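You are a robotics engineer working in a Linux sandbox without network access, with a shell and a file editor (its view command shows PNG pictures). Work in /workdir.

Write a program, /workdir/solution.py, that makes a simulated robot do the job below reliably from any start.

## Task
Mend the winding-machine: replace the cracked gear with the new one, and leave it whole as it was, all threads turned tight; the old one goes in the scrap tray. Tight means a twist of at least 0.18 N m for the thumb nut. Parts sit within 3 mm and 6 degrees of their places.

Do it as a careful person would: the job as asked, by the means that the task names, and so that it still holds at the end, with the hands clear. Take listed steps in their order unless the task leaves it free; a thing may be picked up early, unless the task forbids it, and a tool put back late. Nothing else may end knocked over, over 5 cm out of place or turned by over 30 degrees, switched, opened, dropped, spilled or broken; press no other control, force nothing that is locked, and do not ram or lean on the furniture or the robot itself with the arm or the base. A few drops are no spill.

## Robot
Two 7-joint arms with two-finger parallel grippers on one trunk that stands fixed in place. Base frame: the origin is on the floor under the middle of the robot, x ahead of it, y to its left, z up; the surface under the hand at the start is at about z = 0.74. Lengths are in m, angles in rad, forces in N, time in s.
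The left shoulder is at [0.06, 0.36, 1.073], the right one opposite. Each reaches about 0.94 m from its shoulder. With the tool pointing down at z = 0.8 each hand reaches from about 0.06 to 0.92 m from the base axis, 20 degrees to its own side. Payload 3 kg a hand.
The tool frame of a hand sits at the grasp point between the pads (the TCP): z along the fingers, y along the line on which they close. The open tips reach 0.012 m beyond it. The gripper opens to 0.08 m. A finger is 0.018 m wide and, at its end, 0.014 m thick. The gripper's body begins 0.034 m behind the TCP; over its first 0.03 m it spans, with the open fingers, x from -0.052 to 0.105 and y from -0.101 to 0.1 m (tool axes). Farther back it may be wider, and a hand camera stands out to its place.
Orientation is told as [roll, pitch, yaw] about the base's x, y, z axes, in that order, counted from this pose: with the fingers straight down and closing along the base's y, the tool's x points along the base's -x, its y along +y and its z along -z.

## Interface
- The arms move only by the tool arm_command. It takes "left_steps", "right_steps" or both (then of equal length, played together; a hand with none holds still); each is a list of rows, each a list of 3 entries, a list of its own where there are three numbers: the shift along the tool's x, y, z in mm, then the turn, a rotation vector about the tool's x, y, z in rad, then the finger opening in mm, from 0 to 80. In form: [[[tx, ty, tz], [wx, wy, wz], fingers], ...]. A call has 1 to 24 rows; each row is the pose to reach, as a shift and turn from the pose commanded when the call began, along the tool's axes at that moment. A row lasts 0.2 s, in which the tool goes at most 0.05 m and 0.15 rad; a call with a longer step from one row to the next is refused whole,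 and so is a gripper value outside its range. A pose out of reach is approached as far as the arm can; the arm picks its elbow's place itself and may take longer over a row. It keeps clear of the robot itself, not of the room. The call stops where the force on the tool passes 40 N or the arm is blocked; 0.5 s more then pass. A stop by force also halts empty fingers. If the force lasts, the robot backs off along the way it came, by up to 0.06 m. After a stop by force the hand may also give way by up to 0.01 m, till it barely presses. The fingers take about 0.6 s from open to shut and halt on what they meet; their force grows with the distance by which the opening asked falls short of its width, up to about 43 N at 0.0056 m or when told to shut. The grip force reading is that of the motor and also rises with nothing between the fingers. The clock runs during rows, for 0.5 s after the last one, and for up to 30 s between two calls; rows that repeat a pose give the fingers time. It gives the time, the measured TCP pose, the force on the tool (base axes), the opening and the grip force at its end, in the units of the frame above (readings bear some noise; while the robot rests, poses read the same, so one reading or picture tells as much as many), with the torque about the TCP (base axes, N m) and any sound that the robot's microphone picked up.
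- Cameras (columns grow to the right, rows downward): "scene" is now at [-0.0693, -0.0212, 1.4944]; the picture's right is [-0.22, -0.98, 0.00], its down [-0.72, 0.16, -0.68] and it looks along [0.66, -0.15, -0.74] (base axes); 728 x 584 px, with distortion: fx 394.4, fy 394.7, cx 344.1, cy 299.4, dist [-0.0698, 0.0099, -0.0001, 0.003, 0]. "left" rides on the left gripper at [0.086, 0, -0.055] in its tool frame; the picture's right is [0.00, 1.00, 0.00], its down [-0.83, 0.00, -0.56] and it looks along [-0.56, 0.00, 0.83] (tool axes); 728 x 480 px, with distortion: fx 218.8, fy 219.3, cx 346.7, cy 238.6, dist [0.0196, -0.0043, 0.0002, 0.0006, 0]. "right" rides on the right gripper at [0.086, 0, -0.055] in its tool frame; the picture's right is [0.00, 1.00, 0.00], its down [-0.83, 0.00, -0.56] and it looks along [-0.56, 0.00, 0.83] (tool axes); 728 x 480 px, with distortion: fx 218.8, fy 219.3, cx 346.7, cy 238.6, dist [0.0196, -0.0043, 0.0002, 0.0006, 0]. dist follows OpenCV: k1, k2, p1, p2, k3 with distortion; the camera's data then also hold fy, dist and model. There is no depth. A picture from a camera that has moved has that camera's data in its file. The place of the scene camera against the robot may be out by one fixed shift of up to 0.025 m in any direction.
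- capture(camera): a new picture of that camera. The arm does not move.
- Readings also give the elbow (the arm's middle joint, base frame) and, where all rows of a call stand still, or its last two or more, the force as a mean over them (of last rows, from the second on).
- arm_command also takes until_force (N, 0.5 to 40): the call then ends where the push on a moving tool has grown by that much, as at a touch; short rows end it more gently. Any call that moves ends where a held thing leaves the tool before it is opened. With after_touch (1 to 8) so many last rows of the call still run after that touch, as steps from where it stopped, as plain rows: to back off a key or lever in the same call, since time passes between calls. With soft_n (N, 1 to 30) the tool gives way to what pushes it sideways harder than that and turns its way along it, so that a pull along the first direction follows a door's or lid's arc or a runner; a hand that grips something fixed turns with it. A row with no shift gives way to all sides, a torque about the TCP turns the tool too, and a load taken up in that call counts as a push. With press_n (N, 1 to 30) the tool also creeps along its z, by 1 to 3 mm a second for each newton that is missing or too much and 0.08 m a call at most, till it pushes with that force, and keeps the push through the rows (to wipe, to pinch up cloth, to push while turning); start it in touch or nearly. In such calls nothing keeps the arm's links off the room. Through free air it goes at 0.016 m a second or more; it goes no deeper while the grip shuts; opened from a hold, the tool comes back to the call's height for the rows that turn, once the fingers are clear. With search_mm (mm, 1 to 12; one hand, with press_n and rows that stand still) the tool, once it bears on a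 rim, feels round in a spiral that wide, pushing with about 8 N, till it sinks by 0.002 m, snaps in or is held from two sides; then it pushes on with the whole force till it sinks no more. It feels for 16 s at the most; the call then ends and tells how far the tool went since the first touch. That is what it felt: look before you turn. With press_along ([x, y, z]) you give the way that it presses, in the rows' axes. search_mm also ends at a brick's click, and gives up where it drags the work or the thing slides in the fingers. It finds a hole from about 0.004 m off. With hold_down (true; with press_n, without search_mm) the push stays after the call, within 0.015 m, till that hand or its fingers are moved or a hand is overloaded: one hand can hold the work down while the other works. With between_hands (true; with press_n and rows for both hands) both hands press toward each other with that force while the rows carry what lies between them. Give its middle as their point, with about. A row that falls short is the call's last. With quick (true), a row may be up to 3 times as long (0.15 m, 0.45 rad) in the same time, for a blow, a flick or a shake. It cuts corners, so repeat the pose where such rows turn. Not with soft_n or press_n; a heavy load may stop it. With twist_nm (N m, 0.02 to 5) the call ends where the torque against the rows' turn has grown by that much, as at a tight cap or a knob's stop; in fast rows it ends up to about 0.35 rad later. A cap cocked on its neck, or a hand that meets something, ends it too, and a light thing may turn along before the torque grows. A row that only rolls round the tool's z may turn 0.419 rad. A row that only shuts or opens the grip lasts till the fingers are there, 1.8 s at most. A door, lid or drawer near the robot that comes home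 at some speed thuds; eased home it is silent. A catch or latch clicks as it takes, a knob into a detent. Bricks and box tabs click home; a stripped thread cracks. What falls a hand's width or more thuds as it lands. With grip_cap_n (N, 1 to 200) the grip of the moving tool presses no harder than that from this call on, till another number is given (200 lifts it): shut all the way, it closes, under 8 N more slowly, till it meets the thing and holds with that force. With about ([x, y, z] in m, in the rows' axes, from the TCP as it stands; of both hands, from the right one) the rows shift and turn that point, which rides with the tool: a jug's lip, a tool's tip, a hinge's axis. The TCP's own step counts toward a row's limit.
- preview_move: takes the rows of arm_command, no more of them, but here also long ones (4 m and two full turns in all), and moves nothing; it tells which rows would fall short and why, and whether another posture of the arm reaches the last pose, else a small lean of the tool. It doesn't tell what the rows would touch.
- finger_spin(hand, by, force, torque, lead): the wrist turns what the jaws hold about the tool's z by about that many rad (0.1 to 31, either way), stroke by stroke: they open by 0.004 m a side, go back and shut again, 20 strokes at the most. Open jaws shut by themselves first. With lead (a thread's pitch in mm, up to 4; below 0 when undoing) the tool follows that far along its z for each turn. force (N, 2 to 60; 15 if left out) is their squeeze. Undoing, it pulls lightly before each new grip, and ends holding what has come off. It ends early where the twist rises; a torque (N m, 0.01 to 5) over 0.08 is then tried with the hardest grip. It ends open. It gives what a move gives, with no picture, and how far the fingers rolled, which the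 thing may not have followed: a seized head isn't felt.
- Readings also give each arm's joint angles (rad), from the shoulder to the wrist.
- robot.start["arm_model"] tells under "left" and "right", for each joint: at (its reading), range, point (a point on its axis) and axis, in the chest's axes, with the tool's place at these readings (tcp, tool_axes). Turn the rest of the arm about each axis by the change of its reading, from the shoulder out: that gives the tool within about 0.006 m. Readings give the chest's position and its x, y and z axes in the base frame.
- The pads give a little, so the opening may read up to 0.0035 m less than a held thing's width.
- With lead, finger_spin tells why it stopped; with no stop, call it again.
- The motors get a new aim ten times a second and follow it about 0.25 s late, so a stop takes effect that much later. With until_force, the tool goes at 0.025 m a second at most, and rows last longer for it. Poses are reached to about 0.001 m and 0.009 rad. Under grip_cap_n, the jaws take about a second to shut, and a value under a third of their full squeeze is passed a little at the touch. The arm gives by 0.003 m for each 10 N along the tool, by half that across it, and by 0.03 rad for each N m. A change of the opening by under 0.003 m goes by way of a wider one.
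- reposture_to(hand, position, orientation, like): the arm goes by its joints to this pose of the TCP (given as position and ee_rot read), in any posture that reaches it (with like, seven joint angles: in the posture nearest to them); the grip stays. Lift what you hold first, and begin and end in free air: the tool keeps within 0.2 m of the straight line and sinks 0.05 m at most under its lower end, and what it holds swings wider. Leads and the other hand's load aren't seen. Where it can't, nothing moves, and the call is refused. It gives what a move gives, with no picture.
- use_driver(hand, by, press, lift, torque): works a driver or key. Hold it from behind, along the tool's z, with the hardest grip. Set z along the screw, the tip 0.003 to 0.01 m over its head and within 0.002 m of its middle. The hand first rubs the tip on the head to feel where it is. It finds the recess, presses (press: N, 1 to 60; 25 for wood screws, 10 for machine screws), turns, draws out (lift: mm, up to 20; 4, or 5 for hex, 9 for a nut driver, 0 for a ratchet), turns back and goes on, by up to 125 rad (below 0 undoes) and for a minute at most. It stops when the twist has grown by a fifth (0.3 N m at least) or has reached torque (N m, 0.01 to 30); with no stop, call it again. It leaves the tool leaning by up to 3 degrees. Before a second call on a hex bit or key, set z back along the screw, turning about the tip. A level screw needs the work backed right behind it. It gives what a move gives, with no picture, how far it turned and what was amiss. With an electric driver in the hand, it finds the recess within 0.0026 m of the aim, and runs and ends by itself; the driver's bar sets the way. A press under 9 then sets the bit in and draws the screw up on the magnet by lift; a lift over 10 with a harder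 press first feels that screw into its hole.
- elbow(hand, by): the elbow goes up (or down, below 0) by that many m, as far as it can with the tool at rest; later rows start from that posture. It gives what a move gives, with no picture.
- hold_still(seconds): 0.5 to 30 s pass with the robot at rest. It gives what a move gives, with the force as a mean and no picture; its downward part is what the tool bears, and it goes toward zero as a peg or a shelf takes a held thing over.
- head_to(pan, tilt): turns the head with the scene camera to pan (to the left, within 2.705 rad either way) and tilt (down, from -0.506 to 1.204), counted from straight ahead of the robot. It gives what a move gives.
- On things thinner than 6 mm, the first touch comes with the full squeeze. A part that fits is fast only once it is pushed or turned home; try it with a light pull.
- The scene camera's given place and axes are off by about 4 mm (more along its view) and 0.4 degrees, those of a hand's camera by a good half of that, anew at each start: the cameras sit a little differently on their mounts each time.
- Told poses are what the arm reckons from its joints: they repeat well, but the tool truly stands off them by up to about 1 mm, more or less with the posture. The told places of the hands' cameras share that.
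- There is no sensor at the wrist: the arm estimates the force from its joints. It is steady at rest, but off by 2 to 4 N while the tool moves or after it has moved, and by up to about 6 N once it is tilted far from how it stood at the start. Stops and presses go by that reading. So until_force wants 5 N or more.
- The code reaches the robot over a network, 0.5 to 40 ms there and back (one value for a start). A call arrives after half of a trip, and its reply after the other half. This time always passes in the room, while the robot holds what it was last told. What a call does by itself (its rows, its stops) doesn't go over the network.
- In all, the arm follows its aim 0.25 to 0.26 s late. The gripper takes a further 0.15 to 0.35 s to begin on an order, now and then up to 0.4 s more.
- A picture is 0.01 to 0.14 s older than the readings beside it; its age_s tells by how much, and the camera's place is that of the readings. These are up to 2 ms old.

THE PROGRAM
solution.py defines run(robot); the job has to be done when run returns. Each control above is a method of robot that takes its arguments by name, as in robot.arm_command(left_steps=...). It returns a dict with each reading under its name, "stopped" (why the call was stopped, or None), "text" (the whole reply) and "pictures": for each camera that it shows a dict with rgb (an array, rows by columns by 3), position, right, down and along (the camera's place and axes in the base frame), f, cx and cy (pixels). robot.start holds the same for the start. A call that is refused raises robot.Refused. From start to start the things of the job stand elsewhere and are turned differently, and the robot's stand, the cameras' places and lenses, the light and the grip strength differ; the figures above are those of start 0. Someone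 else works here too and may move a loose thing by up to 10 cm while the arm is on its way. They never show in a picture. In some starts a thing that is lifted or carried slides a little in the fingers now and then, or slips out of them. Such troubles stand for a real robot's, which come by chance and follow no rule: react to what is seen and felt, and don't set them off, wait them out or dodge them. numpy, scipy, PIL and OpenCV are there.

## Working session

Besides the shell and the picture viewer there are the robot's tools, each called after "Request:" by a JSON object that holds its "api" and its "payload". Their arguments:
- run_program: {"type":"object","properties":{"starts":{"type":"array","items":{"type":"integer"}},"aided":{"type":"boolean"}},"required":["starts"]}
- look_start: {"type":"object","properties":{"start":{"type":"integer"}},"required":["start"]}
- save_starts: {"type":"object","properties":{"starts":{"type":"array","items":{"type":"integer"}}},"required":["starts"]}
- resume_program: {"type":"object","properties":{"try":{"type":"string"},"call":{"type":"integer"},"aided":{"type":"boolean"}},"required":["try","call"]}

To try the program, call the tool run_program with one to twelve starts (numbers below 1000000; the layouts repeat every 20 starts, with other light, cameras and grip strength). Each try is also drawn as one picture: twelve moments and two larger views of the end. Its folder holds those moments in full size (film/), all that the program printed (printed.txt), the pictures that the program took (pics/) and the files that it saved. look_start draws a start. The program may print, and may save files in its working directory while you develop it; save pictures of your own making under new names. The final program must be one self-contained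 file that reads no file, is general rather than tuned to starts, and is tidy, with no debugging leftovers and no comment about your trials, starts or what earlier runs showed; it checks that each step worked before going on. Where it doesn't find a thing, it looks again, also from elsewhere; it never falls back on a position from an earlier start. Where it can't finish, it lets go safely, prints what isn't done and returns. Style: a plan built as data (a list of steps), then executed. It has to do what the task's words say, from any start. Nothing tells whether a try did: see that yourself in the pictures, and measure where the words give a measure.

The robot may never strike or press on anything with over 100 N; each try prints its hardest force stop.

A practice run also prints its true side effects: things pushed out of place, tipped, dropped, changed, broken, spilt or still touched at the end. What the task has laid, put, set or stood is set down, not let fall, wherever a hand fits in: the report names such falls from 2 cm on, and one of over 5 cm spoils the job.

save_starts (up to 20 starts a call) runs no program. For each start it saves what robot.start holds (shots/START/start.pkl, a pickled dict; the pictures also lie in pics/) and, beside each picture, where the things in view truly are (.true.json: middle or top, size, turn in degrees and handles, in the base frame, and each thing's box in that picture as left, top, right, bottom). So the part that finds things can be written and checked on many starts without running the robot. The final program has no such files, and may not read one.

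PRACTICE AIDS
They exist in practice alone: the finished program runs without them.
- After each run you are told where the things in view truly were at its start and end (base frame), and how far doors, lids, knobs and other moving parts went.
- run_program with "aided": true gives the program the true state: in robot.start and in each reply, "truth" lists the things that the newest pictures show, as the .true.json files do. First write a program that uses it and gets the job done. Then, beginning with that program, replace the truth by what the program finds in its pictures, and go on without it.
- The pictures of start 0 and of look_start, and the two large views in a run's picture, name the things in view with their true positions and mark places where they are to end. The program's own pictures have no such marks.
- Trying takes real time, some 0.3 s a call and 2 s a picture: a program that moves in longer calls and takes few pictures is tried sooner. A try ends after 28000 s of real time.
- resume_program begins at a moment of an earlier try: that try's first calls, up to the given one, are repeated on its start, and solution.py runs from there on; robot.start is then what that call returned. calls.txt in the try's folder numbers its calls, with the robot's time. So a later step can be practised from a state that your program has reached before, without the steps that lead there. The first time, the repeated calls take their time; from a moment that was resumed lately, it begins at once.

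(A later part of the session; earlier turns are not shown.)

```bash
cd /workdir; cat src/c_vision.py
```

```text
# ---------------------------------------------------------------- seeing

# Typical log(red / green) and log(blue / green) of each hue; grey is split by brightness.
HUES = np.array([(MAT, -0.43, 0.01), (PURPLE, 0.24, 0.24), (GREEN, -0.27, -0.45), (RED, 0.62, 0.05),
                 (ORANGE, 0.28, -0.33), (LIGHT, 0.04, 0.02)], np.float32)
# How far a guess may be out, in shift and in turn.
STANDING = (5 * MM, 5 * MM, 0.15 * MM, 0.001, 0.001, 0.1)
UNTURNED = STANDING[:5] + (1e-6,)
ADRIFT = (5 * MM, 5 * MM, 5 * MM, 0.3, 0.3, 0.3)
VOXEL = 3 * MM


def sample(image, pixels, border=cv2.BORDER_CONSTANT):
    """The image's values at a table of pixel positions."""
    table = np.clip(pixels, -99, 9999).astype(np.float32)
    return cv2.remap(image, table, None, cv2.INTER_LINEAR, borderMode=border)


def camera_frame(picture):
    frame = pose(*picture["position"])
    axes = np.array([picture["right"], picture["down"], picture["along"]], float).T
    frame[:3, :3] = Rotation.from_matrix(axes).as_matrix()
    return frame


class View:
    """A picture, the frame of its camera, and a colour label for each pixel."""

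    def __init__(self, picture, camera):
        self.camera = camera
        self.focal = np.array([picture["f"], picture.get("fy", picture["f"])])
        self.middle = np.array([picture["cx"], picture["cy"]]) - 0.5
        self.dist = np.asarray(picture.get("dist", np.zeros(5)), float)
        self.rgb = cv2.GaussianBlur(np.asarray(picture["rgb"], np.float32), (0, 0), 0.7)
        self.visible = np.ones(self.rgb.shape[:2], np.float32)
        self.labels = self.label_colours()
        self.masks = {}

    def label_colours(self):
        logs = np.log(self.rgb + 4)
        chroma = logs[..., [0, 2]] - logs[..., [1]]
        brightness = self.rgb.mean(2)
        mat = (chroma[..., 0] < -0.28) & (abs(chroma[..., 1]) < 0.2)
        level = brightness.mean()
        if mat.sum() > 2000:
            chroma -= (np.median(chroma[mat][::9], 0) - HUES[0, 1:]) * (0.5, 1)
            level = np.median(brightness[mat][::9])
        nearest = np.argmax(chroma @ HUES[:, 1:].T - (HUES[:, 1:] ** 2).sum(1) / 2, 2)
        labels = HUES[:, 0].astype(np.uint8)[nearest]
        labels[(labels == LIGHT) & (brightness < 0.72 * level)] = DARK
        return labels

    def mask(self, colours):
        if colours not in self.masks:
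            self.masks[colours] = np.isin(np.arange(DARK + 1), colours).astype(np.float32)[self.labels]
        return self.masks[colours]

    def within(self, frame):
        """The same picture for points that are given in another frame."""
        view = copy.copy(self)
        view.camera = inverse(frame) @ self.camera
        return view

    def pixels(self, points):
        """Where points appear; those behind the camera or far off its axis land far outside."""
        local = placed(inverse(self.camera), points)
        flat = local[..., :2] / np.maximum(local[..., 2:], 4 * MM)
        x, y = np.clip(flat[..., 0], -2.2, 2.2), np.clip(flat[..., 1], -2.2, 2.2)
        k1, k2, p1, p2, k3 = self.dist
        r2 = np.minimum(x * x + y * y, 4.8)
        radial = 1 + r2 * (k1 + r2 * (k2 + r2 * k3))
        skew = np.stack([2 * p1 * x * y + p2 * (r2 + 2 * x * x), p1 * (r2 + 2 * y * y) + 2 * p2 * x * y], -1)
        return (flat * radial[..., None] + skew) * self.focal + self.middle

    def without(self, shape, frame):
        """The same picture, leaving out of all matching the pixels that this shape covers."""
        view = copy.copy(self)
        view.visible = self.visible.copy()
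        for piece in shape:
            corners = np.clip(self.pixels(placed(frame, piece)), -20000, 20000)
            hull = cv2.convexHull(np.round(corners).astype(np.int32))
            cv2.fillConvexPoly(view.visible, hull, 0)
            cv2.polylines(view.visible, [hull], True, 0, 3)
        return view

    def shows(self, pixels):
        return sample(self.visible, pixels[None])[0] > 0.99

    def outline(self, shape, frame):
        """Points along the visible silhouette of a shape, and their outward normals in the picture."""
        corners = placed(frame, np.concatenate(shape))
        local = placed(inverse(self.camera), corners)
        depth = np.maximum(local[:, 2:], 4 * MM)
        flat = local[:, :2] / depth * self.focal
        rims, samples, first = [], [], 0
        for owner, piece in enumerate(shape):
            a = first + cv2.convexHull(flat[first:first + len(piece)].astype(np.float32), returnPoints=False)[:, 0]
            b = np.roll(a, -1)
            first += len(piece)
            length = norm(flat[b] - flat[a], axis=1) + 1e-9
            outward = (flat[b] - flat[a])[:, ::-1] * (1, -1) / length[:, None]
            rims.append((outward, (outward * flat[a]).sum(1)))
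            ends = np.cumsum(length)
            count = int(np.clip(ends[-1] / 2, 4, 500))
            along = (np.arange(count) + 0.5) * ends[-1] / count
            edge = np.searchsorted(ends, along)
            back = ((ends[edge] - along) / length[edge])[:, None]
            a, b = a[edge], b[edge]
            share = back / depth[a] / (back / depth[a] + (1 - back) / depth[b])
            samples.append((corners[a] * share + corners[b] * (1 - share), flat[a] * back + flat[b] * (1 - back),
                            outward[edge], np.full(count, owner)))
        points, pixels, normals, owners = map(np.concatenate, zip(*samples))
        at = self.pixels(points)
        free = self.shows(at - 2 * normals) & self.shows(at + 2 * normals)
        for owner, (outward, offset) in enumerate(rims):
            free &= (owners == owner) | (((pixels + normals) @ outward.T - offset).max(1) > 0)
        return points[free], normals[free]

    def edges(self, pixels, normals, look, reach):
        """How far along each normal a rim with this look lies, and whether there is one."""
        steps = np.arange(-reach - 2.5, reach + 2.6, 0.5)
        line = pixels[:, None] + steps[:, None] * normals[:, None]
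        colour = sample(self.rgb, line, cv2.BORDER_REPLICATE)
        contrast = colour[:, :-8] - colour[:, 8:]
        contrast /= norm(contrast, axis=2, keepdims=True) + 1e-6
        slope = ((colour[:, 2:-6] - colour[:, 6:-2]) * contrast).sum(2)
        before, peak, after, steps = slope[:, :-2], slope[:, 1:-1], slope[:, 2:], steps[5:-5]
        merit = np.minimum(peak, 40) * (peak >= np.maximum(before, after)) * (peak > 6)
        merit *= 1 - 0.5 * abs(steps) / reach
        if look in (BRIGHTER, DARKER):
            merit *= (contrast[:, 1:-1].sum(2) > 0) == (look == BRIGHTER)
        elif look != UNLIKE:
            inside = sample(self.mask(look), line)
            gate = inside[:, :-10] * (1 - inside[:, 10:])
            merit *= gate * (gate > 0.4)
        best = np.arange(len(line)), np.argmax(merit, 1)
        fine = (after - before)[best] / np.maximum(4 * (2 * peak - before - after)[best], 1e-3)
        return steps[best[1]] + np.clip(fine, -0.25, 0.25), merit[best] > 0

    def misfit(self, mark, frame, reach):
        """Outline points, how far a shift moves each across the outline, their misses, and which were found."""
        points, eye = np.zeros((0, 3)), placed(inverse(frame), self.camera[:3, 3])
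        if not mark.side or mark.side * eye[2] > 0.25 * norm(eye):
            points, normals = (self.without(mark.behind, frame) if mark.behind else self).outline(mark.shape, frame)
        if not len(points):
            return points, points, np.zeros(0), np.zeros(0, bool)
        at = self.pixels(points)
        moved = self.pixels(points[:, None] + np.eye(3) * 1e-5) - at[:, None]
        return (points, (moved * normals[:, None]).sum(2) / 1e-5) + self.edges(at, normals, mark.look, reach)


def coverage(views, colours, points):
    """For each row of points, the share of the visible ones that show one of the colours."""
    hits, seen = 0.0, 1e-3
    for view in views:
        pixels = view.pixels(points)
        hits = hits + sample(view.mask(colours) * view.visible, pixels).sum(1)
        seen = seen + sample(view.visible, pixels).sum(1)
    return hits / np.maximum(seen, points.shape[1] / 3)


def grid(frame, size, step):
    """A table of spots over a rectangle around the frame."""
    x, y = (np.arange(-side / 2, side / 2, step) for side in size)
    return placed(frame, np.stack(np.meshgrid(x, y, [0]), -1)[:, :, 0])


def largest_patch(views, colours, height):
    """Frame (y along its length) and size of the rectangle around the largest patch of these colours on a level."""
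    spots = grid(pose(0.58, 0, height), (0.8, 1.7), 5 * MM)
    pixels = [view.pixels(spots) for view in views]
    seen = sum(sample(view.visible, at) for view, at in zip(views, pixels))
    hits = sum(sample(view.visible * view.mask(colours), at) for view, at in zip(views, pixels))
    shown = cv2.morphologyEx((hits > 0.4 * seen + 0.1).astype(np.uint8), cv2.MORPH_OPEN, np.ones((3, 3)))
    patches = cv2.connectedComponents(cv2.dilate(shown, np.ones((15, 15))))[1][shown > 0]
    if not len(patches):
        return pose(z=height), [0, 0]
    inside = spots[shown > 0][patches == np.bincount(patches).argmax()]
    middle, size, angle = cv2.minAreaRect(inside[:, :2].astype(np.float32))
    return pose(*middle, height, wrapped(angle + 90 * (size[0] > size[1]), 180) * DEG), sorted(size)


def robust_step(slope, miss, found, doubt, strayed, reach):
    """The change of parameters that explains the misses, heedless of stray ones, within the doubt."""
    stiffness, step = 1 / np.square(doubt), np.zeros(len(doubt))
    for scale in (reach, reach / 2, reach / 3, reach / 4, reach / 4):
        weighted = slope.T * (found / (1 + ((miss - slope @ step) / scale) ** 2))
        step = np.linalg.solve(weighted @ slope + np.diag(stiffness), weighted @ miss - stiffness * strayed)
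    return step


@dataclass
class Match:
    frame: np.ndarray
    share: float   # of the visible outlines that lies on fitting edges
    weight: float  # of the evidence: each outline that fits adds to it, each other one takes away


def match(views, marks, guess, doubt=STANDING, reaches=(8, 5, 3, 2, 2)):
    """Move a thing's outlines from a guessed frame onto the edges in the pictures."""
    frame = guess
    for reach in reaches:
        rows = [[view.misfit(mark, frame, reach) for view in views] for mark in marks]
        points, slope, miss, found = map(np.concatenate, zip(*sum(rows, [])))
        slope = np.hstack([slope, np.cross(points - frame[:3, 3], slope)])
        step = robust_step(slope, miss, found, doubt, np.concatenate(gap(guess, frame)), reach)
        frame = nudged(frame, step[:3], step[3:])
    ends = np.cumsum([sum(len(row[0]) for row in mark) for mark in rows])
    hits = np.split(found & (abs(miss - slope @ step) < 1.1), ends[:-1])
    shares, sizes = np.array([(mark.mean(), len(mark)) for mark in hits if len(mark) >= 8] or [(0, 1)]).T
    return Match(frame, shares.mean(), (shares - 0.45) @ np.sqrt(sizes / sizes.max()))


def best(matches):
    return max(matches, key=lambda found: found.share)


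def match_turned(views, kind, guess):
    """Like match, for a thing that may be turned any way about its axis."""
    count = int(np.clip(kind.period / (15 * DEG), 3, 24)) if kind.period else 1
    turns = wrapped(np.arange(count) / count, 1) * kind.period
    rough = best(match(views, kind.marks, turned(guess, turn), reaches=(8, 4, 2)) for turn in turns)
    return match(views, kind.marks, rough.frame, reaches=(4, 2, 2))


def guesses(views, kind, spots, attitudes, count=4):
    """Frames, one of the attitudes on one of the spots, at which a patch of the thing's colours fits it."""
    compass = lathe((1, -0.1), (1, 0.1), sides=20) / MM
    scored = []
    for attitude in attitudes:
        points = placed(attitude, kind.points)
        middle = points.mean(0)
        rim = points[np.argmax(points @ compass.T, 0)]
        rim = np.concatenate([rim, (rim + np.roll(rim, 1, 0)) / 2])
        outward = np.tile(compass * (1, 1, 0), (2, 1))
        inner = middle + 0.92 * (np.random.default_rng(0).permutation(points)[:120] - middle)
        outer = np.concatenate([rim + 4 * MM * outward, rim + 9 * MM * outward])
        near = spots[coverage(views, kind.colours, spots[:, None] + inner[:8]) > 0.45][:, None]
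        if len(near):
            score = coverage(views, kind.colours, near + inner) - coverage(views, kind.colours, near + outer)
            scored += [(score[k], nudged(attitude, near[k, 0]), middle + near[k, 0]) for k in np.argsort(-score)[:60]]
    kept = []
    for score, frame, middle in sorted(scored, key=lambda entry: -entry[0]):
        if score > 0.25 and len(kept) < count and all(norm(middle - other) > 15 * MM for _, other in kept):
            kept.append((frame, middle))
    return [frame for frame, _ in kept]


def tumbled_guesses(kind, evidence, corner, rng, count=1500):
    """Frames in any attitude at which the thing fills a lump in a block of evidence; the best first."""
    middle, reach = kind.middle, np.ptp(kind.points, axis=0) / 2 + 15 * MM
    shell = middle + rng.uniform(-1, 1, (4000, 3)) * reach
    shell = shell[abs(cKDTree(kind.points).query(shell)[0] - 7 * MM) < 2 * MM][:100]
    probes = np.concatenate([rng.permutation(kind.points)[:100], shell]) - middle

    def score(turns, places):
        cells = np.round((probes @ turns.transpose(0, 2, 1) + places[:, None] - corner) / VOXEL).astype(int)
        values = evidence.flat[np.ravel_multi_index(cells.T, evidence.shape, mode="clip")]
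        return values[:100].mean(0) - 0.7 * values[100:].mean(0)

    odds = uniform_filter(evidence, 3).ravel().astype(float) ** 6 + 1e-12
    places = corner + VOXEL * np.stack(np.unravel_index(rng.choice(odds.size, count, p=odds / odds.sum()),
                                                        evidence.shape), 1)
    turns = Rotation.from_quat(rng.normal(size=(count, 4))).as_matrix()
    scores = score(turns, places)
    for scale in np.geomspace(1, 0.05, 200):
        new_turns = turns @ Rotation.from_rotvec(rng.normal(0, 0.6 * scale, (count, 3))).as_matrix()
        new_places = places + rng.normal(0, 10 * MM * scale, (count, 3))
        new_scores = score(new_turns, new_places)
        better = new_scores > scores
        turns[better], places[better], scores[better] = new_turns[better], new_places[better], new_scores[better]
    kept = []
    for k in np.argsort(-scores):
        rivals = [j for j in kept if norm(places[j] - places[k]) < 20 * MM]
        if len(kept) < 40 and len(rivals) < 8:
            kept.append(k)
    return [nudged(pose(*places[k]), turn=Rotation.from_matrix(turns[k]).as_rotvec()) @ pose(*-middle) for k in kept]


def match_tumbled(views, kind, evidence, corner):
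    """Like match, for a thing that may lie anywhere in a block of evidence, in any attitude."""
    def strongest(frames, reaches):
        return max((match(views, kind.fallen, frame, ADRIFT, reaches) for frame in frames), key=lambda m: m.weight)

    middle, rng = pose(*kind.middle), np.random.default_rng(0)
    rolls = [np.zeros(3)] + [axis * angle * DEG for axis in np.eye(3) for angle in (-90, -25, 25, 90, 180)]
    found = strongest(tumbled_guesses(kind, evidence, corner, rng), (10, 6, 4, 2))
    for turns in (rolls + list(rng.normal(size=(20, 3))), rolls, rolls):
        found = strongest([found.frame @ nudged(middle, turn=turn) @ inverse(middle) for turn in turns],
                          (8, 5, 3, 2, 2))
    return found


def hexagon_yaw(view, frame, yaws):
    """Of these yaws, the one at which the edges of a wheel's hexagon show best."""
    bore = match([view], [HUB_BORE], frame, reaches=(4, 3, 2))
    place = (bore.frame if bore.share > 0.7 else frame)[:3, 3]
    along = np.linspace(0.15, 0.85, 9)[:, None]
    scores = []
    for yaw in yaws:
        top = placed(pose(*place, yaw), HEX_TOP)
        front = top[np.argsort(norm(top - view.camera[:3, 3], axis=1))[:3]]
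        starts = view.pixels(np.concatenate([top, front]))[:, None]
        runs = view.pixels(np.concatenate([np.roll(top, 1, 0), front - (0, 0, 10 * MM)]))[:, None] - starts
        normals = runs[..., ::-1] * (1, -1) / norm(runs, axis=2, keepdims=True)
        sides = [sample(view.rgb, starts + runs * along + side * normals) for side in (-0.8, 0.8)]
        scores.append(np.sqrt(norm((sides[0] - sides[1]).mean(1), axis=1) + 1).sum())
    return yaws[int(np.argmax(scores))]
```

```bash
cd /workdir; cat src/d_hand.py
```

```text
# ---------------------------------------------------------------- a hand

TABLE_HEIGHT = 0.74
REACH = 0.78         # level distance from the shoulder, with the fingers pointing down
REACH_ACROSS = 0.62  # and sideways, before an arm comes too near the other
WRIST_RANGE = 155 * DEG
SHUT, WIDE_OPEN = 2 * MM, 80 * MM
FULL_GRIP = 8 * MM  # by which the opening asked falls short of the width held
TO_TOOL_AXES = np.array([-1, 1, -1])


def finger_pair(opening, corners):
    """One piece on each finger, from corners (half width, outward from the pad's face, height) in mm."""
    return [np.array([(i * x, side * (opening / MM / 2 + y), z) for x, y, z in corners for i in (-1, 1)]) * MM
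            for side in (-1, 1)]


OPEN_PADS = Mark(finger_pair(WIDE_OPEN, [(6.7, -0.3, -11.1), (6.7, 10.5, -11.15), (8.75, 0.1, -7),
                                         (9.2, 0.1, 5.2), (9.5, 8.95, 5.25)]), (DARK,))


def hand_in_picture(opening):
    return (finger_pair(opening, [(9, 0, -11.5), (9, 14.5, -11.5), (10, 0, 6), (10, 16, 6)])
            + finger_pair(opening, [(10, 6, 5), (10, 17, 4), (15, 20, 36), (15, 48, 36), (12, 36, 18)])
            + [block((-17, 60), (-110, 110), (34, 70))])


@lru_cache
def hand_points(opening):
    """Points all through the fingers, the gripper's body, its camera, its plug and the wrist."""
    fingers = (finger_pair(opening, [(9, 0, -12), (9, 14, -12), (10, 0, 6), (10, 16, 6)])
               + finger_pair(opening, [(10, 4, 5), (10, 17, 4), (15, 18, 36), (15, 48, 36), (12, 40, 17)]))
    body = [block((-33, 33), (-101, 101), (34, 100)), block((33, 52), (-101, 101), (44, 100)),
            block((-105, -33), (-50, 50), (54, 100)), block((-60, -33), (-50, 50), (40, 54)),
            block((-45, 45), (-45, 45), (100, 260))]
    return np.concatenate([filled(fingers), filled(body, 10 * MM)])


@lru_cache
def hand_corners(opening):
    return hull_corners(hand_points(opening))


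# Places of the TCP, in mm aside and back from a point that is pinched.
PAD_SPOTS = [(0, 3), (0, 7), (0, 10), (6, 5), (-6, 5), (5, 9), (-5, 9)]
LEANS = np.array([pose(pitch=pitch * DEG, roll=roll * DEG)[2, :3]
                  for pitch in range(-60, 61, 3) for roll in range(-30, 31, 5)])


def way_down(kind, hold, opening):
    """What in the hand should point up to set its load down most nearly upright, and how awkward that is."""
    upright = (hold @ pose(pitch=-kind.lean))[:3, 2]
    ups = np.vstack([upright, LEANS])
    foot = (ups @ placed(hold, kind.corners).T).min(1)
    clear = ((ups @ hand_corners(opening).T).min(1) > foot - 1.5 * MM) & (ups[:, 2] > 0.45)
    part_tilt, hand_tilt = np.arccos(np.clip([ups @ upright, ups[:, 2]], -1, 1)) / DEG
    costs = part_tilt + 0.005 * hand_tilt ** 2 + 0.4 * (ups @ placed(hold, kind.middle) - foot) / MM + 1000 * ~clear
    return ups[costs.argmin()], costs.min()


def pinch_options(kind, frame):
    """Ways to pick up a part in this frame, as (frame of the hand, width, hold, opening); the handiest first."""
    options = []
    for (width, pinch), pitch in product(kind.pinches, np.arange(0, TURN, 6 * DEG)):
        pinch = pinch @ pose(pitch=pitch)
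        square, lever = frame @ pinch, norm(pinch[:3, 3] - kind.middle) / MM
        axis = np.cross((0, 0, 1), square[:3, 1])
        slant = np.arctan2(square[2, 1], norm(axis))
        # The jaws meet the part squarely, or more level than that, and then turn it as they shut.
        for turn in (0, np.clip(slant, -18 * DEG, 18 * DEG)):
            jaws = nudged(square, turn=axis / (norm(axis) + 1e-9) * turn)
            if tilt_of(jaws) > 55 * DEG or abs(slant - turn) > 30 * DEG:
                continue
            strain = 0.005 * (tilt_of(jaws) / DEG) ** 2 - 8 * jaws[0, 2] + 0.5 * abs(turn) / DEG + 0.4 * lever
            for (aside, back), slack in product(PAD_SPOTS, (8, 14)):
                offset, opening = pose(aside * MM, 0, back * MM), round(width + slack * MM, 3)
                hold, near_tip = inverse(pinch @ offset), back + abs(np.sin(turn)) * width / 2 / MM
                if near_tip < 11:
                    cost = strain + way_down(kind, hold, opening)[1] + 0.12 * near_tip ** 2 + abs(aside) - 2 * slack
                    options.append((cost, jaws @ offset, width, hold, opening))
    return [option[1:] for option in sorted(options, key=lambda option: option[0])]


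def by_ease(stances, turn=0.0):
    """First those frames of the hand that turn the wrist little, and do not stretch it in line with the forearm."""
    return sorted(stances, key=lambda frame: abs(wrapped(yaw_of(frame) - turn - 6 * DEG)) - 4 * frame[0, 2])


class Relief:
    """The height of what stands on each spot of the table, all things widened by a margin."""
    CELL, SIZE = 2 * MM, np.array([600, 1000])

    def __init__(self, points, margin):
        heights = np.full(self.SIZE, TABLE_HEIGHT, np.float32)
        np.maximum.at(heights, self.cells(points), points[:, 2])
        width = 2 * round(margin / self.CELL) + 1
        self.heights = cv2.dilate(heights, cv2.getStructuringElement(cv2.MORPH_ELLIPSE, (width, width)))

    def cells(self, points):
        cells = np.round(points[:, :2] / self.CELL).astype(int) + (0, self.SIZE[1] // 2)
        return tuple(np.clip(cells, 0, self.SIZE - 1).T)

    def gaps(self, points):
        """How high each point is over what stands under it."""
        return points[:, 2] - self.heights[self.cells(points)]


def calibrated(shots, mount, winder=None):
    """The camera's true frame on the hand, and the winder's, from (view, hand frame) with the fingers wide open."""
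    error, plate = np.eye(4), np.eye(4) if winder is None else winder
    doubt = (4 * MM,) * 3 + (0.005,) * 3 + (20 * MM,) * 3 + (0.0005, 0.0005, 0.3)
    for reach in (16, 12, 8, 5, 3, 2, 2):
        rows = []
        for view, at in shots:
            view.camera = at @ error @ mount
            sights = [(OPEN_PADS, at, 0)] + ([] if winder is None else [(WINDER.marks[0], plate, 1)])
            for mark, frame, is_plate in sights:
                points, slope, miss, found = view.misfit(mark, frame, reach)
                local = slope @ at[:3, :3]
                by_camera = -np.hstack([local, np.cross(placed(inverse(at), points), local)])
                by_plate = is_plate * np.hstack([slope, np.cross(points - plate[:3, 3], slope)])
                rows.append((np.hstack([by_camera, by_plate]), miss, found))
        strayed = np.concatenate(gap(np.eye(4), error) + gap(levelled(plate), plate))
        step = robust_step(*map(np.concatenate, zip(*rows)), doubt, strayed, reach)
        error, plate = nudged(error, step[:3], step[3:6]), nudged(plate, step[6:9], step[9:])
    for view, at in shots:
        view.camera = at @ error @ mount
    return error @ mount, levelled(plate)


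class Hand:
    """Moves one arm, takes its pictures and keeps track of what it holds."""

    def __init__(self, robot, side):
        self.robot, self.side = robot, side
        model = robot.start["arm_model"][side]
        self.shoulder = pose(*model["point"][0])
        self.rest = pose(0.38, 0.56 if side == "left" else -0.56, TABLE_HEIGHT + 0.31)
        self.wrist_sense = -np.sign(np.dot(model["axis"][-1], model["tool_axes"][2]))
        self.wrist_middle = np.mean(model["range"][-1])
        self.easy_joints = list(robot.start[f"{side}_joint angles"])
        self.opening = WIDE_OPEN  # of the fingers whenever they hold nothing
        self.load = None          # the part that they hold
        self.hold = None          # that part's frame in the hand
        self.grasp = None         # and its width between the pads
        self.middle_yaw = 0.0     # of the upright hand with the wrist in the middle of its range
        self.note(robot.start)
        self.told_mount = self.mount = inverse(self.at) @ camera_frame(robot.start["pictures"][side])

    def note(self, reply):
        roll, pitch, yaw = reply[f"{self.side}_ee_rot"]
        self.at = pose(*reply[f"{self.side}_position"], yaw, pitch, roll)
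        self.width, self.squeeze = reply[f"{self.side}_gripper_width"], reply[f"{self.side}_grip_force"]
        self.joints = reply[f"{self.side}_joint angles"]
        if tilt_of(self.at) < 3 * DEG:
            self.middle_yaw = yaw + (self.wrist_middle - self.joints[-1]) * self.wrist_sense

    def wound(self, frame):
        """How far the wrist is turned from the middle of its range with the hand in this frame."""
        return wrapped(yaw_of(frame) - self.middle_yaw)

    def reaches(self, frame):
        return apart(self.shoulder, frame) < REACH and abs(gap(self.shoulder, frame)[0][1]) < REACH_ACROSS

    def within_reach(self, frame):
        back = gap(frame, self.shoulder)[0] * (1, 1, 0)
        return nudged(frame, back * max(0, 1 - REACH / norm(back)))

    def steps(self, rows):
        """The robot's form of rows of (shift, turn) in the hand's axes."""
        fingers = round(max(0, self.grasp - FULL_GRIP if self.load else self.opening) / MM, 1)
        return {f"{self.side}_steps": [[(TO_TOOL_AXES * shift / MM).tolist(), (TO_TOOL_AXES * turn).tolist(), fingers]
                                       for shift, turn in rows]}

    def rows(self, frames):
        return [gap(np.eye(4), inverse(self.at) @ frame) for frame in frames]

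    def send(self, rows, **options):
        """Play rows, and watch over the load; returns why the arm stopped, if it did."""
        width, reply = self.width, self.robot.arm_command(**self.steps(rows), **options)
        self.note(reply)
        stopped, part = reply["stopped"] or "", self.load
        if part and self.squeeze < 3:  # slack fingers: stay put until it shows whether they still hold it
            self.note(self.robot.hold_still(seconds=1))
        if part and (self.width < self.grasp - 6 * MM or "left the tool" in stopped):
            part.frame, self.load = self.at @ self.hold, None
            raise astray(part, "is not in the fingers")
        if part and width < self.grasp + 2.5 * MM:  # a tapered load narrows as it slides down
            self.hold = self.hold @ pose(z=(self.width - width) * part.kind.taper)
        return stopped

    def path(self, target, pace=40 * MM):
        """Frames, a row apart, from here to the target, turning the way that the wrist allows."""
        yaw = self.wound(target) - self.wound(self.at)
        shift, lean = gap(self.at, turned(target, -yaw))
        count = int(max(norm(shift) / pace, (abs(yaw) + norm(lean)) / 0.135)) + 1
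        return [turned(nudged(self.at, shift * share, lean * share), yaw * share)
                for share in np.arange(1, count + 1) / count]

    def follow(self, frames, **options):
        for first in range(0, len(frames), 24):
            stopped = self.send(self.rows(frames[first:first + 24]), **options)
            if stopped:
                return stopped
        return ""

    def can_go(self, target):
        if abs(self.wound(target)) > WRIST_RANGE:
            return False
        frames = self.path(target)
        frames = frames[::-(len(frames) // 24 + 1)][::-1]
        return "would fall short" not in self.robot.preview_move(**self.steps(self.rows(frames)))["text"]

    def fly(self, frames):
        """Move through free air."""
        stopped = self.follow(frames)
        if stopped:
            raise Setback(stopped)

    def go(self, target):
        self.fly(self.path(target, 25 * MM if self.load else 40 * MM))

    def unwind(self):
        """If leaning the hand has left the forearm rolled over, take the arm back to its usual posture."""
        if tilt_of(self.at) > 3 * DEG or abs(self.joints[4] - self.easy_joints[4]) > 90 * DEG:
            self.go(raised(self.at, above(self.rest, self.at)))
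            self.note(self.robot.reposture_to(hand=self.side, position=self.rest[:3, 3].tolist(),
                                              orientation=[0, 0, 0], like=self.easy_joints))

    def align(self, target):
        """Go to the target, and take out what is left of the error."""
        for _ in range(2):
            shift, turn = gap(self.at, target)
            if norm(shift[:2]) < 0.45 * MM and abs(shift[2]) < 1 * MM and norm(turn) < 0.005:
                break
            self.go(target)
        if norm(gap(self.at, target)[0]) > 3 * MM:
            raise Setback(f"the {self.side} hand does not reach")

    def feel(self, target, force, pace=3 * MM):
        """Move gently; tells whether something stopped the hand with that force."""
        return bool(self.follow(self.path(target, pace), until_force=force))

    def feel_for_hole(self, force):
        self.follow([self.at] * 4, press_n=force, search_mm=4)

    def twist(self, yaw, lead=0.0, pace=0.41, **options):
        """Turn about the fingers' axis, rising by the lead for each turn; tells whether the torque stopped it."""
        angles = np.linspace(0, yaw, int(abs(yaw) / pace) + 2)[1:]
        stopped = self.send([(np.array([0, 0, lead * a / TURN]), np.array([0, 0, a])) for a in angles], **options)
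        if stopped and "torque grew" not in stopped:
            raise Setback(stopped)
        return bool(stopped)

    def pinch(self, part, width, hold):
        self.load, self.grasp, self.hold = part, width, hold
        self.follow([self.at], grip_cap_n=part.kind.squeeze)
        if abs(self.width - width) > 2.5 * MM:
            self.let_go()
            raise astray(part, "does not lie between the fingers as it should")

    def grip(self, part):
        """Pinch an upright part in the usual way, which draws it to the middle between the pads."""
        hold = inverse(self.at) @ part.frame
        hold[1, 3] = 0
        self.pinch(part, part.kind.width, hold)

    def let_go(self):
        if self.load:
            self.load.frame, self.load = self.at @ self.hold, None
        self.follow([self.at])

    def shot(self):
        """A picture as it comes, and the hand's frame for it."""
        picture = self.robot.capture(camera=self.side)["pictures"][self.side]
        self.at[:3, :3] = (camera_frame(picture) @ inverse(self.told_mount))[:3, :3]
        return View(picture, self.at @ self.mount), self.at.copy()

    def look(self):
        view, at = self.shot()
        return view.without(hand_in_picture(self.width), at)
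```

```bash
cd /workdir; cat src/e_bench.py
```

```text
# ---------------------------------------------------------------- the bench

CLEARANCE = 15 * MM  # kept from all things on the way
# Places of the hand (ahead, left, up, yaw) from which to see a spot on the mat and what is around it.
LOOKOUTS = [(0.045, 0, 0.15, 0), (-0.06, 0, 0.2, 0), (0, 0, 0.18, 90 * DEG), (0, 0, 0.18, 180 * DEG),
            (-0.04, 0.15, 0.22, 0), (-0.04, -0.15, 0.22, 0)]
# Searches for a fallen part: how far left of where it was lost, from what height at least, and how widely.
CLOSELY, WIDELY = (0.06, 0.14), (0.18, 0.55)
SWEEPS = [(0, CLOSELY), (0, WIDELY), (-0.25, WIDELY), (0.25, WIDELY)]
OPEN_BERTH = (-135, 250)  # for a part that is not upright yet, with room for the hand to lean


@dataclass(eq=False)
class Thing:
    name: str
    kind: Kind
    seat: np.ndarray = None   # its frame on the winder
    berth: tuple = (0, 0)     # where it waits on the mat, in mm ahead and left of the winder
    frame: np.ndarray = None  # where it last rested
    astray: bool = False      # whether it may lie elsewhere, or not upright
    misses: int = 0           # pinches in a row that have not picked it up as it lay

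    @property
    def centre(self):
        return pose(*placed(self.frame, self.kind.middle))


def on_winder(y, z, yaw=0.0):
    return pose(0, y * MM, z * MM, yaw)


class Bench:
    """Knows where the things are, looks for them, and leads the hands between them."""

    def __init__(self, robot):
        self.robot = robot
        self.left, self.right = Hand(robot, "left"), Hand(robot, "right")
        self.hand = self.right
        self.things = {thing.name: thing for thing in (
            Thing("winder", WINDER),
            Thing("scrap tray", TRAY),
            Thing("pinion", PINION, on_winder(PINION_Y, 18)),
            Thing("cracked gear", CRACKED_GEAR, on_winder(AXLE_Y, 18), (0, 192)),
            Thing("new gear", NEW_GEAR, on_winder(AXLE_Y, 18), (0, -220)),
            Thing("bridge", BRIDGE, on_winder(0, 32, 90 * DEG), (-120, 0)),
            Thing("first nut", NUT, on_winder(-STUD_Y, 40), (-168, -42)),
            Thing("second nut", NUT, on_winder(STUD_Y, 40), (-90, 148)),
            Thing("crank", CRANK, on_winder(AXLE_Y, 42), (-145, 150)),
            Thing("cap", CAP, on_winder(AXLE_Y, 54), (-168, 32)),
            Thing("cone", CONE, on_winder(PINION_Y, 42), (-135, -165)))}
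        self.winder, self.tray = self.things["winder"], self.things["scrap tray"]
        self.mat = None  # spots all over the mat

    # ---- what is known

    def seat(self, part):
        return self.winder.frame @ part.seat

    def is_mounted(self, part):
        return part.seat is not None and apart(part.frame, self.seat(part)) < 4 * MM

    def others(self, thing=None):
        return [other for other in self.things.values()
                if other.frame is not None and other not in (thing, self.hand.load)]

    def askew(self, part, frame, period):
        return wrapped(yaw_of(frame) - yaw_of(self.seat(part)), period)

    def relief(self, margin, but=None):
        """The mat, the things on it, and a slope behind it that covers whatever stands there."""
        behind = self.mat + (np.ptp(self.mat[:, 0]) + 20 * MM, 0, 0)
        behind[:, 2] += 1.4 * (behind[:, 0] - behind[:, 0].min())
        things = [placed(other.frame, other.kind.points) for other in self.others(but)]
        return Relief(np.concatenate([self.mat, behind] + things), margin)

    # ---- looking

    def look(self):
        view, load = self.hand.look(), self.hand.load
        return view.without(load.kind.solid, self.hand.at @ self.hand.hold) if load else view

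    def screened(self, view, things):
        for thing in things:
            view = view.without(thing.kind.solid, thing.frame)
        return view

    def sight(self, views, thing, guess, turning=False):
        """The best match for a thing near the guess; turning, if it may be turned any way."""
        kind = thing.kind
        views = [self.screened(view, [other for other in self.others(thing) if above(other.frame, guess) > 3 * MM])
                 for view in views]
        if not kind.period:
            return match(views, kind.marks, guess, UNTURNED)
        if turning or kind.period <= 30 * DEG:
            return match_turned(views, kind, guess)
        return match(views, kind.marks, guess)

    def spot(self, views, thing):
        """The best match for a thing anywhere in these pictures."""
        kind = thing.kind
        attitudes = [kind.resting(yaw=yaw) for yaw in np.arange(0, kind.period or DEG, 15 * DEG)]
        frames = guesses([self.screened(view, self.others(thing)) for view in views], kind, self.mat, attitudes)
        frames.append(self.winder.frame if thing.seat is None else self.seat(thing) @ pose(pitch=kind.lean))
        found = best(self.sight(views, thing, frame) for frame in frames)
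        rivals = [found.frame, turned(found.frame, 90 * DEG)]
        if found.share < kind.sure + 0.15:
            rivals += [nudged(found.frame, shift) for shift in lathe((5, 0), sides=4)]
        return best([found] + [self.sight(views, thing, rival) for rival in rivals])

    def likeness(self, view, part):
        """How much each pixel speaks for a part: little where the table or another thing has its colour."""
        likeness, over_mat = 0.0, 1 - view.without([self.mat], pose()).visible
        for colour in part.kind.colours:
            telling = self.screened(view, [other for other in self.others(part) if colour in other.kind.colours])
            weight = 0.3 * view.visible + 0.7 * telling.visible * (over_mat if colour == LIGHT else 1)
            likeness = likeness + weight * view.mask((colour,))
        return likeness

    def spot_fallen(self, views, part, span):
        """The best match for a part in any attitude, within the span around where it is thought to be."""
        floor = grid(pose(*part.centre[:2, 3], TABLE_HEIGHT), [span + part.kind.size] * 2, VOXEL)
        spots = floor.transpose(1, 0, 2)[:, :, None] + np.arange(0, 0.13, VOXEL)[:, None] * (0, 0, 1)
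        hits, seen = 0.0, 0.0
        for view in views:
            pixels = view.pixels(spots.reshape(len(spots), -1, 3))
            hits, seen = hits + sample(self.likeness(view, part), pixels), seen + sample(view.visible, pixels)
        gaps = self.relief(2 * MM, but=part).gaps(spots.reshape(-1, 3))
        free = (gaps > 0) & (gaps < part.kind.size + 25 * MM)
        near_mat = Relief(self.mat, 60 * MM).gaps(spots[:, :, 0].reshape(-1, 3)) < -MM
        evidence = ((hits / np.maximum(seen, 2.5)).ravel() ** 2 * free).reshape(len(near_mat), -1) * near_mat[:, None]
        return match_tumbled(views, part.kind, evidence.reshape(spots.shape[:3]), spots[0, 0, 0])

    def overlook(self, frame, lookout=LOOKOUTS[0]):
        """A picture of a place, from no farther out than over the winder."""
        ahead, left, up, yaw = lookout
        x, _, z = self.winder.frame[:3, 3]
        self.travel(self.hand.within_reach(pose(min(frame[0, 3], x) + ahead, frame[1, 3] + left, z + up, yaw)))
        return self.look()

    def search(self, thing, around):
        """Look for a thing from several sides of a place, and from over each likely spot."""
        for lookout in LOOKOUTS:
            found = self.spot([self.overlook(around, lookout)], thing)
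            if thing.kind.sure / 2 < found.share < thing.kind.sure:
                found = self.spot([self.overlook(found.frame)], thing)
            if found.share >= thing.kind.sure:
                return found.frame
        raise astray(thing, "is not seen standing on the mat")

    def locate(self, thing, look_at):
        """Look at a thing, following it if it has moved; returns the picture that shows it."""
        for _ in range(5):
            view = look_at(thing)
            last, found = thing.frame, self.sight([view], thing, thing.frame)
            if found.share < thing.kind.sure:
                thing.frame = self.search(thing, last)
                continue
            thing.frame = found.frame
            if apart(last, found.frame) < 2.5 * MM:
                return view
        raise astray(thing, "cannot be made out")

    def look_round(self, part, height):
        """Pictures, from four sides, of where a part is thought to be."""
        self.use(self.left if self.left.reaches(part.frame) and not self.right.reaches(part.frame) else self.right)
        hand, views = self.hand, []
        level = max(self.winder.frame[2, 3] + height, part.centre[2, 3] + min(part.kind.size, 0.08) + 30 * MM)
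        for yaw in hand.middle_yaw + np.array([-120, -40, 40, 120]) * DEG:
            eye = hand.within_reach(pose(*part.centre[:2, 3], level, yaw) @ pose(-20 * MM))
            self.travel(self.cleared(eye, WIDE_OPEN), WIDE_OPEN)
            views.append(self.look())
        return views

    def trace(self, part):
        """Go after a part that may lie anywhere, anyhow, until it shows plainly; returns pictures and match."""
        last = part.frame
        for left, sweep in SWEEPS:
            part.frame = nudged(last, (0, left, 0))
            for height, span in (sweep, CLOSELY):
                views, aim = self.look_round(part, height), part.centre
                found = self.spot_fallen(views, part, span)
                part.frame = found.frame
                if found.share > part.kind.sure - 0.05 and apart(aim, part.centre) < 30 * MM:
                    return views, found
        part.frame = last
        raise Setback(f"the {part.name} is nowhere to be seen")

    def from_afar(self, thing):
        return self.overlook(thing.frame)

    def from_close_by(self, part):
        self.travel(raised(self.stance(part), part.kind.height - part.kind.grip + 28 * MM), part.kind.opening)
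        return self.look()

    def locate_winder(self):
        """Follow the winder, which stands loose, and move what is on it along."""
        riders = {part: inverse(self.winder.frame) @ part.frame for part in self.others() if self.is_mounted(part)}
        yaw = yaw_of(self.winder.frame)
        view = self.locate(self.winder, self.from_afar)
        self.winder.frame = min(all_round(self.winder.frame, 180 * DEG), key=lambda f: abs(wrapped(yaw_of(f) - yaw)))
        for part, place in riders.items():
            part.frame = self.winder.frame @ place
        return view

    def glance(self):
        """Roughly where the winder stands, by the head's camera."""
        pan, tilt = self.robot.start["head pan, tilt"]
        for turn in (0, 0.5, -0.5):
            self.robot.head_to(pan=pan + turn, tilt=tilt)
            picture = self.robot.capture(camera="scene")["pictures"]["scene"]
            frame, size = largest_patch([View(picture, camera_frame(picture))], (PURPLE,), TABLE_HEIGHT + PLATE_TOP)
            if abs(size[1] - PLATE_LENGTH) < 0.1:
                return frame
        raise Setback("the winder is nowhere to be seen")

    def survey(self):
        """Find all things, and how the right hand's camera sits on its mount."""
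        for hand in (self.left, self.right):
            hand.go(hand.rest)
        shots, over = [], raised(self.glance(), 0.175)
        for yaw in (0, -70, 90, 180):
            self.hand.go(pose(*over[:3, 3], yaw * DEG))
            shots.append(self.hand.shot())
        plate, _ = largest_patch([view for view, _ in shots], (PURPLE,), TABLE_HEIGHT + PLATE_TOP)
        self.hand.mount, winder = calibrated(shots, self.hand.told_mount, raised(plate, -PLATE_TOP))
        views = [view.without(hand_in_picture(self.hand.width), at) for view, at in shots]
        self.mat = grid(*largest_patch(views, (MAT,), winder[2, 3]), 4 * MM).reshape(-1, 3)
        self.take_stock(views, winder)
        for thing in (self.things["new gear"], self.tray):
            found = self.spot(views, thing)
            thing.frame = found.frame if found.share >= thing.kind.sure else self.search(thing, found.frame)

    def train_yaw(self, views, gear):
        """How the big gear is turned on the winder: roughly by the crank, finely by its own teeth."""
        crank = self.things["crank"]
        for part in (crank, gear):
            part.frame = self.sight(views, part, part.frame, turning=True).frame
        crank_yaw, teeth_yaw = (yaw_of(inverse(self.winder.frame) @ part.frame) for part in (crank, gear))
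        return crank_yaw - CRANK_PHASE + wrapped(teeth_yaw - crank_yaw + CRANK_PHASE, gear.kind.period)

    def take_stock(self, views, winder):
        """Note which way the winder faces, and how its crank and wheels are turned."""
        cone, crank, old, new, pinion = map(self.things.get, ("cone", "crank", "cracked gear", "new gear", "pinion"))
        ways = all_round(winder, 180 * DEG)
        green = coverage(views, CONE.colours, np.array([placed(way @ cone.seat, CONE.points) for way in ways]))
        if green.max() < 0.7:
            raise Setback("the winder cannot be made out")
        self.winder.frame = ways[green.argmax()]
        for part in self.things.values():
            if part.seat is not None and part is not new:
                part.frame = self.seat(part) @ pose(pitch=part.kind.lean)
        yaw = self.train_yaw(views, old)
        for part, turn in ((old, yaw), (new, yaw), (crank, yaw + CRANK_PHASE), (pinion, PINION_PHASE + RATIO * yaw)):
            part.seat = pose(*part.seat[:3, 3], turn)
        old.frame, pinion.frame = self.seat(old), self.seat(pinion)

    # ---- moving

    def use(self, hand):
        """Work on with this hand, the other one out of the way."""
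        if hand is not self.hand:
            self.withdraw()
            self.hand = hand
        if hand.mount is hand.told_mount:
            self.travel(pose(*raised(self.tray.frame, 0.15)[:3, 3]), WIDE_OPEN)
            hand.mount, _ = calibrated([hand.shot()], hand.told_mount)

    def withdraw(self):
        self.hand.go(raised(self.hand.at, above(self.hand.rest, self.hand.at) / 2))
        self.hand.go(self.hand.rest)

    def least_heights(self, frames, opening=None):
        """How high the hand must be, in each of these frames, to keep itself and its load clear of all things."""
        hand, relief = self.hand, self.relief(CLEARANCE)
        points = [hand_points(round(width, 3)) for width in {hand.width, opening or hand.width}]
        points = np.concatenate(points + ([placed(hand.hold, hand.load.kind.points)] if hand.load else []))
        return np.array([frame[2, 3] - relief.gaps(placed(frame, points)).min() + CLEARANCE for frame in frames])

    def cleared(self, frame, opening=None):
        return raised(frame, max(0, self.least_heights([frame], opening)[0] - frame[2, 3]))

    def travel(self, target, opening=None):
        """Rise, cross and sink to the target; a load is carried low, close over what stands in the way."""
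        hand = self.hand
        route = [hand.at] + hand.path(target, CLEARANCE)
        rows = np.arange(len(route))
        slopes = np.maximum(abs(rows - rows[:, None]) - 1, 0) * (CLEARANCE if hand.load else 0)
        heights = (self.least_heights(route, opening) - slopes).max(1)
        route = [raised(frame, max(0, height - frame[2, 3])) for frame, height in zip(route, heights)]
        if above(route[0], hand.at) > 3 * MM:
            hand.go(route[0])
        hand.opening = opening or hand.opening
        hand.fly(route[1:] if hand.load else hand.path(route[-1]))
        if above(route[-1], target) > 3 * MM:
            hand.go(target)

    def has_room(self, stance, opening, relief):
        """Whether the hand fits into this frame, and the arm can go there."""
        return relief.gaps(placed(stance, hand_points(opening))).min() > 0 and self.hand.can_go(stance)

    def easiest(self, stances, part, turn=0.0):
        """Of these frames of the hand, the least turned one in which it has room around the part."""
        relief = self.relief(2 * MM, but=part)
        for stance in by_ease(stances, turn):
            if self.has_room(stance, part.kind.opening, relief):
                return stance
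        raise astray(part, "leaves no room for the hand")

    def stance(self, part):
        """The frame of the hand in which to grip a part, so that the wrist will be at ease over its seat."""
        stances = all_round(raised(levelled(part.frame), part.kind.grip), part.kind.grip_turn)
        return self.easiest(stances, part, self.askew(part, part.frame, part.kind.seat_turn))

    def ways_down(self):
        """Frames of the hand in which its load would rest on the origin, the handiest first."""
        hand, part = self.hand, self.hand.load
        kind, attitude, step = part.kind, part.kind.resting(), part.kind.seat_turn
        if part.astray:
            attitude, step = turned_up(way_down(kind, hand.hold, hand.opening)[0]) @ hand.hold, 30 * DEG
            attitude = nudged(attitude, (*-attitude[:2, 3], -placed(attitude, kind.corners)[:, 2].min()))
        yaws = np.array(sorted(wrapped(np.arange(0, TURN, step)), key=abs)) - self.askew(part, attitude, TURN)
        ways = [pose(yaw=yaw) @ attitude @ inverse(hand.hold) for yaw in yaws]
        return ways[:7] if kind.seat_turn == TURN else by_ease(ways)

    def berth(self, views=()):
        """The frame of the hand in which to set its load down: on free mat, as near its berth as can be."""
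        hand, part = self.hand, self.hand.load
        margin = (20 if part.astray else 8) * MM
        wide, tight, bare = self.relief(margin), self.relief(margin / 4), Relief(self.mat, 6 * MM)
        ways = self.ways_down()
        will_stand = tilt_of(ways[0] @ hand.hold) < 30 * DEG
        wanted = self.winder.frame[:2, 3] + np.multiply(part.berth if will_stand else OPEN_BERTH, MM)
        spots = self.mat[np.argsort(norm(self.mat[:, :2] - wanted, axis=1))][::3]
        for spot, way in product(spots, ways):
            shadow = placed(way @ hand.hold, part.kind.points[::3]) * (1, 1, 0) + spot
            if wide.gaps(shadow).min() < -MM or not hand.reaches(nudged(way, spot)):
                continue
            around = np.concatenate([shadow + shift for shift in lathe((10, 0), sides=4)])
            if bare.gaps(around).max() > MM or (views and coverage(views, NOT_MAT, around[None])[0] > 0.1):
                continue
            if self.has_room(raised(nudged(way, spot), 3 * MM), hand.opening, tight):
                return nudged(way, spot)
        raise Setback(f"there is no room for the {part.name}")
```

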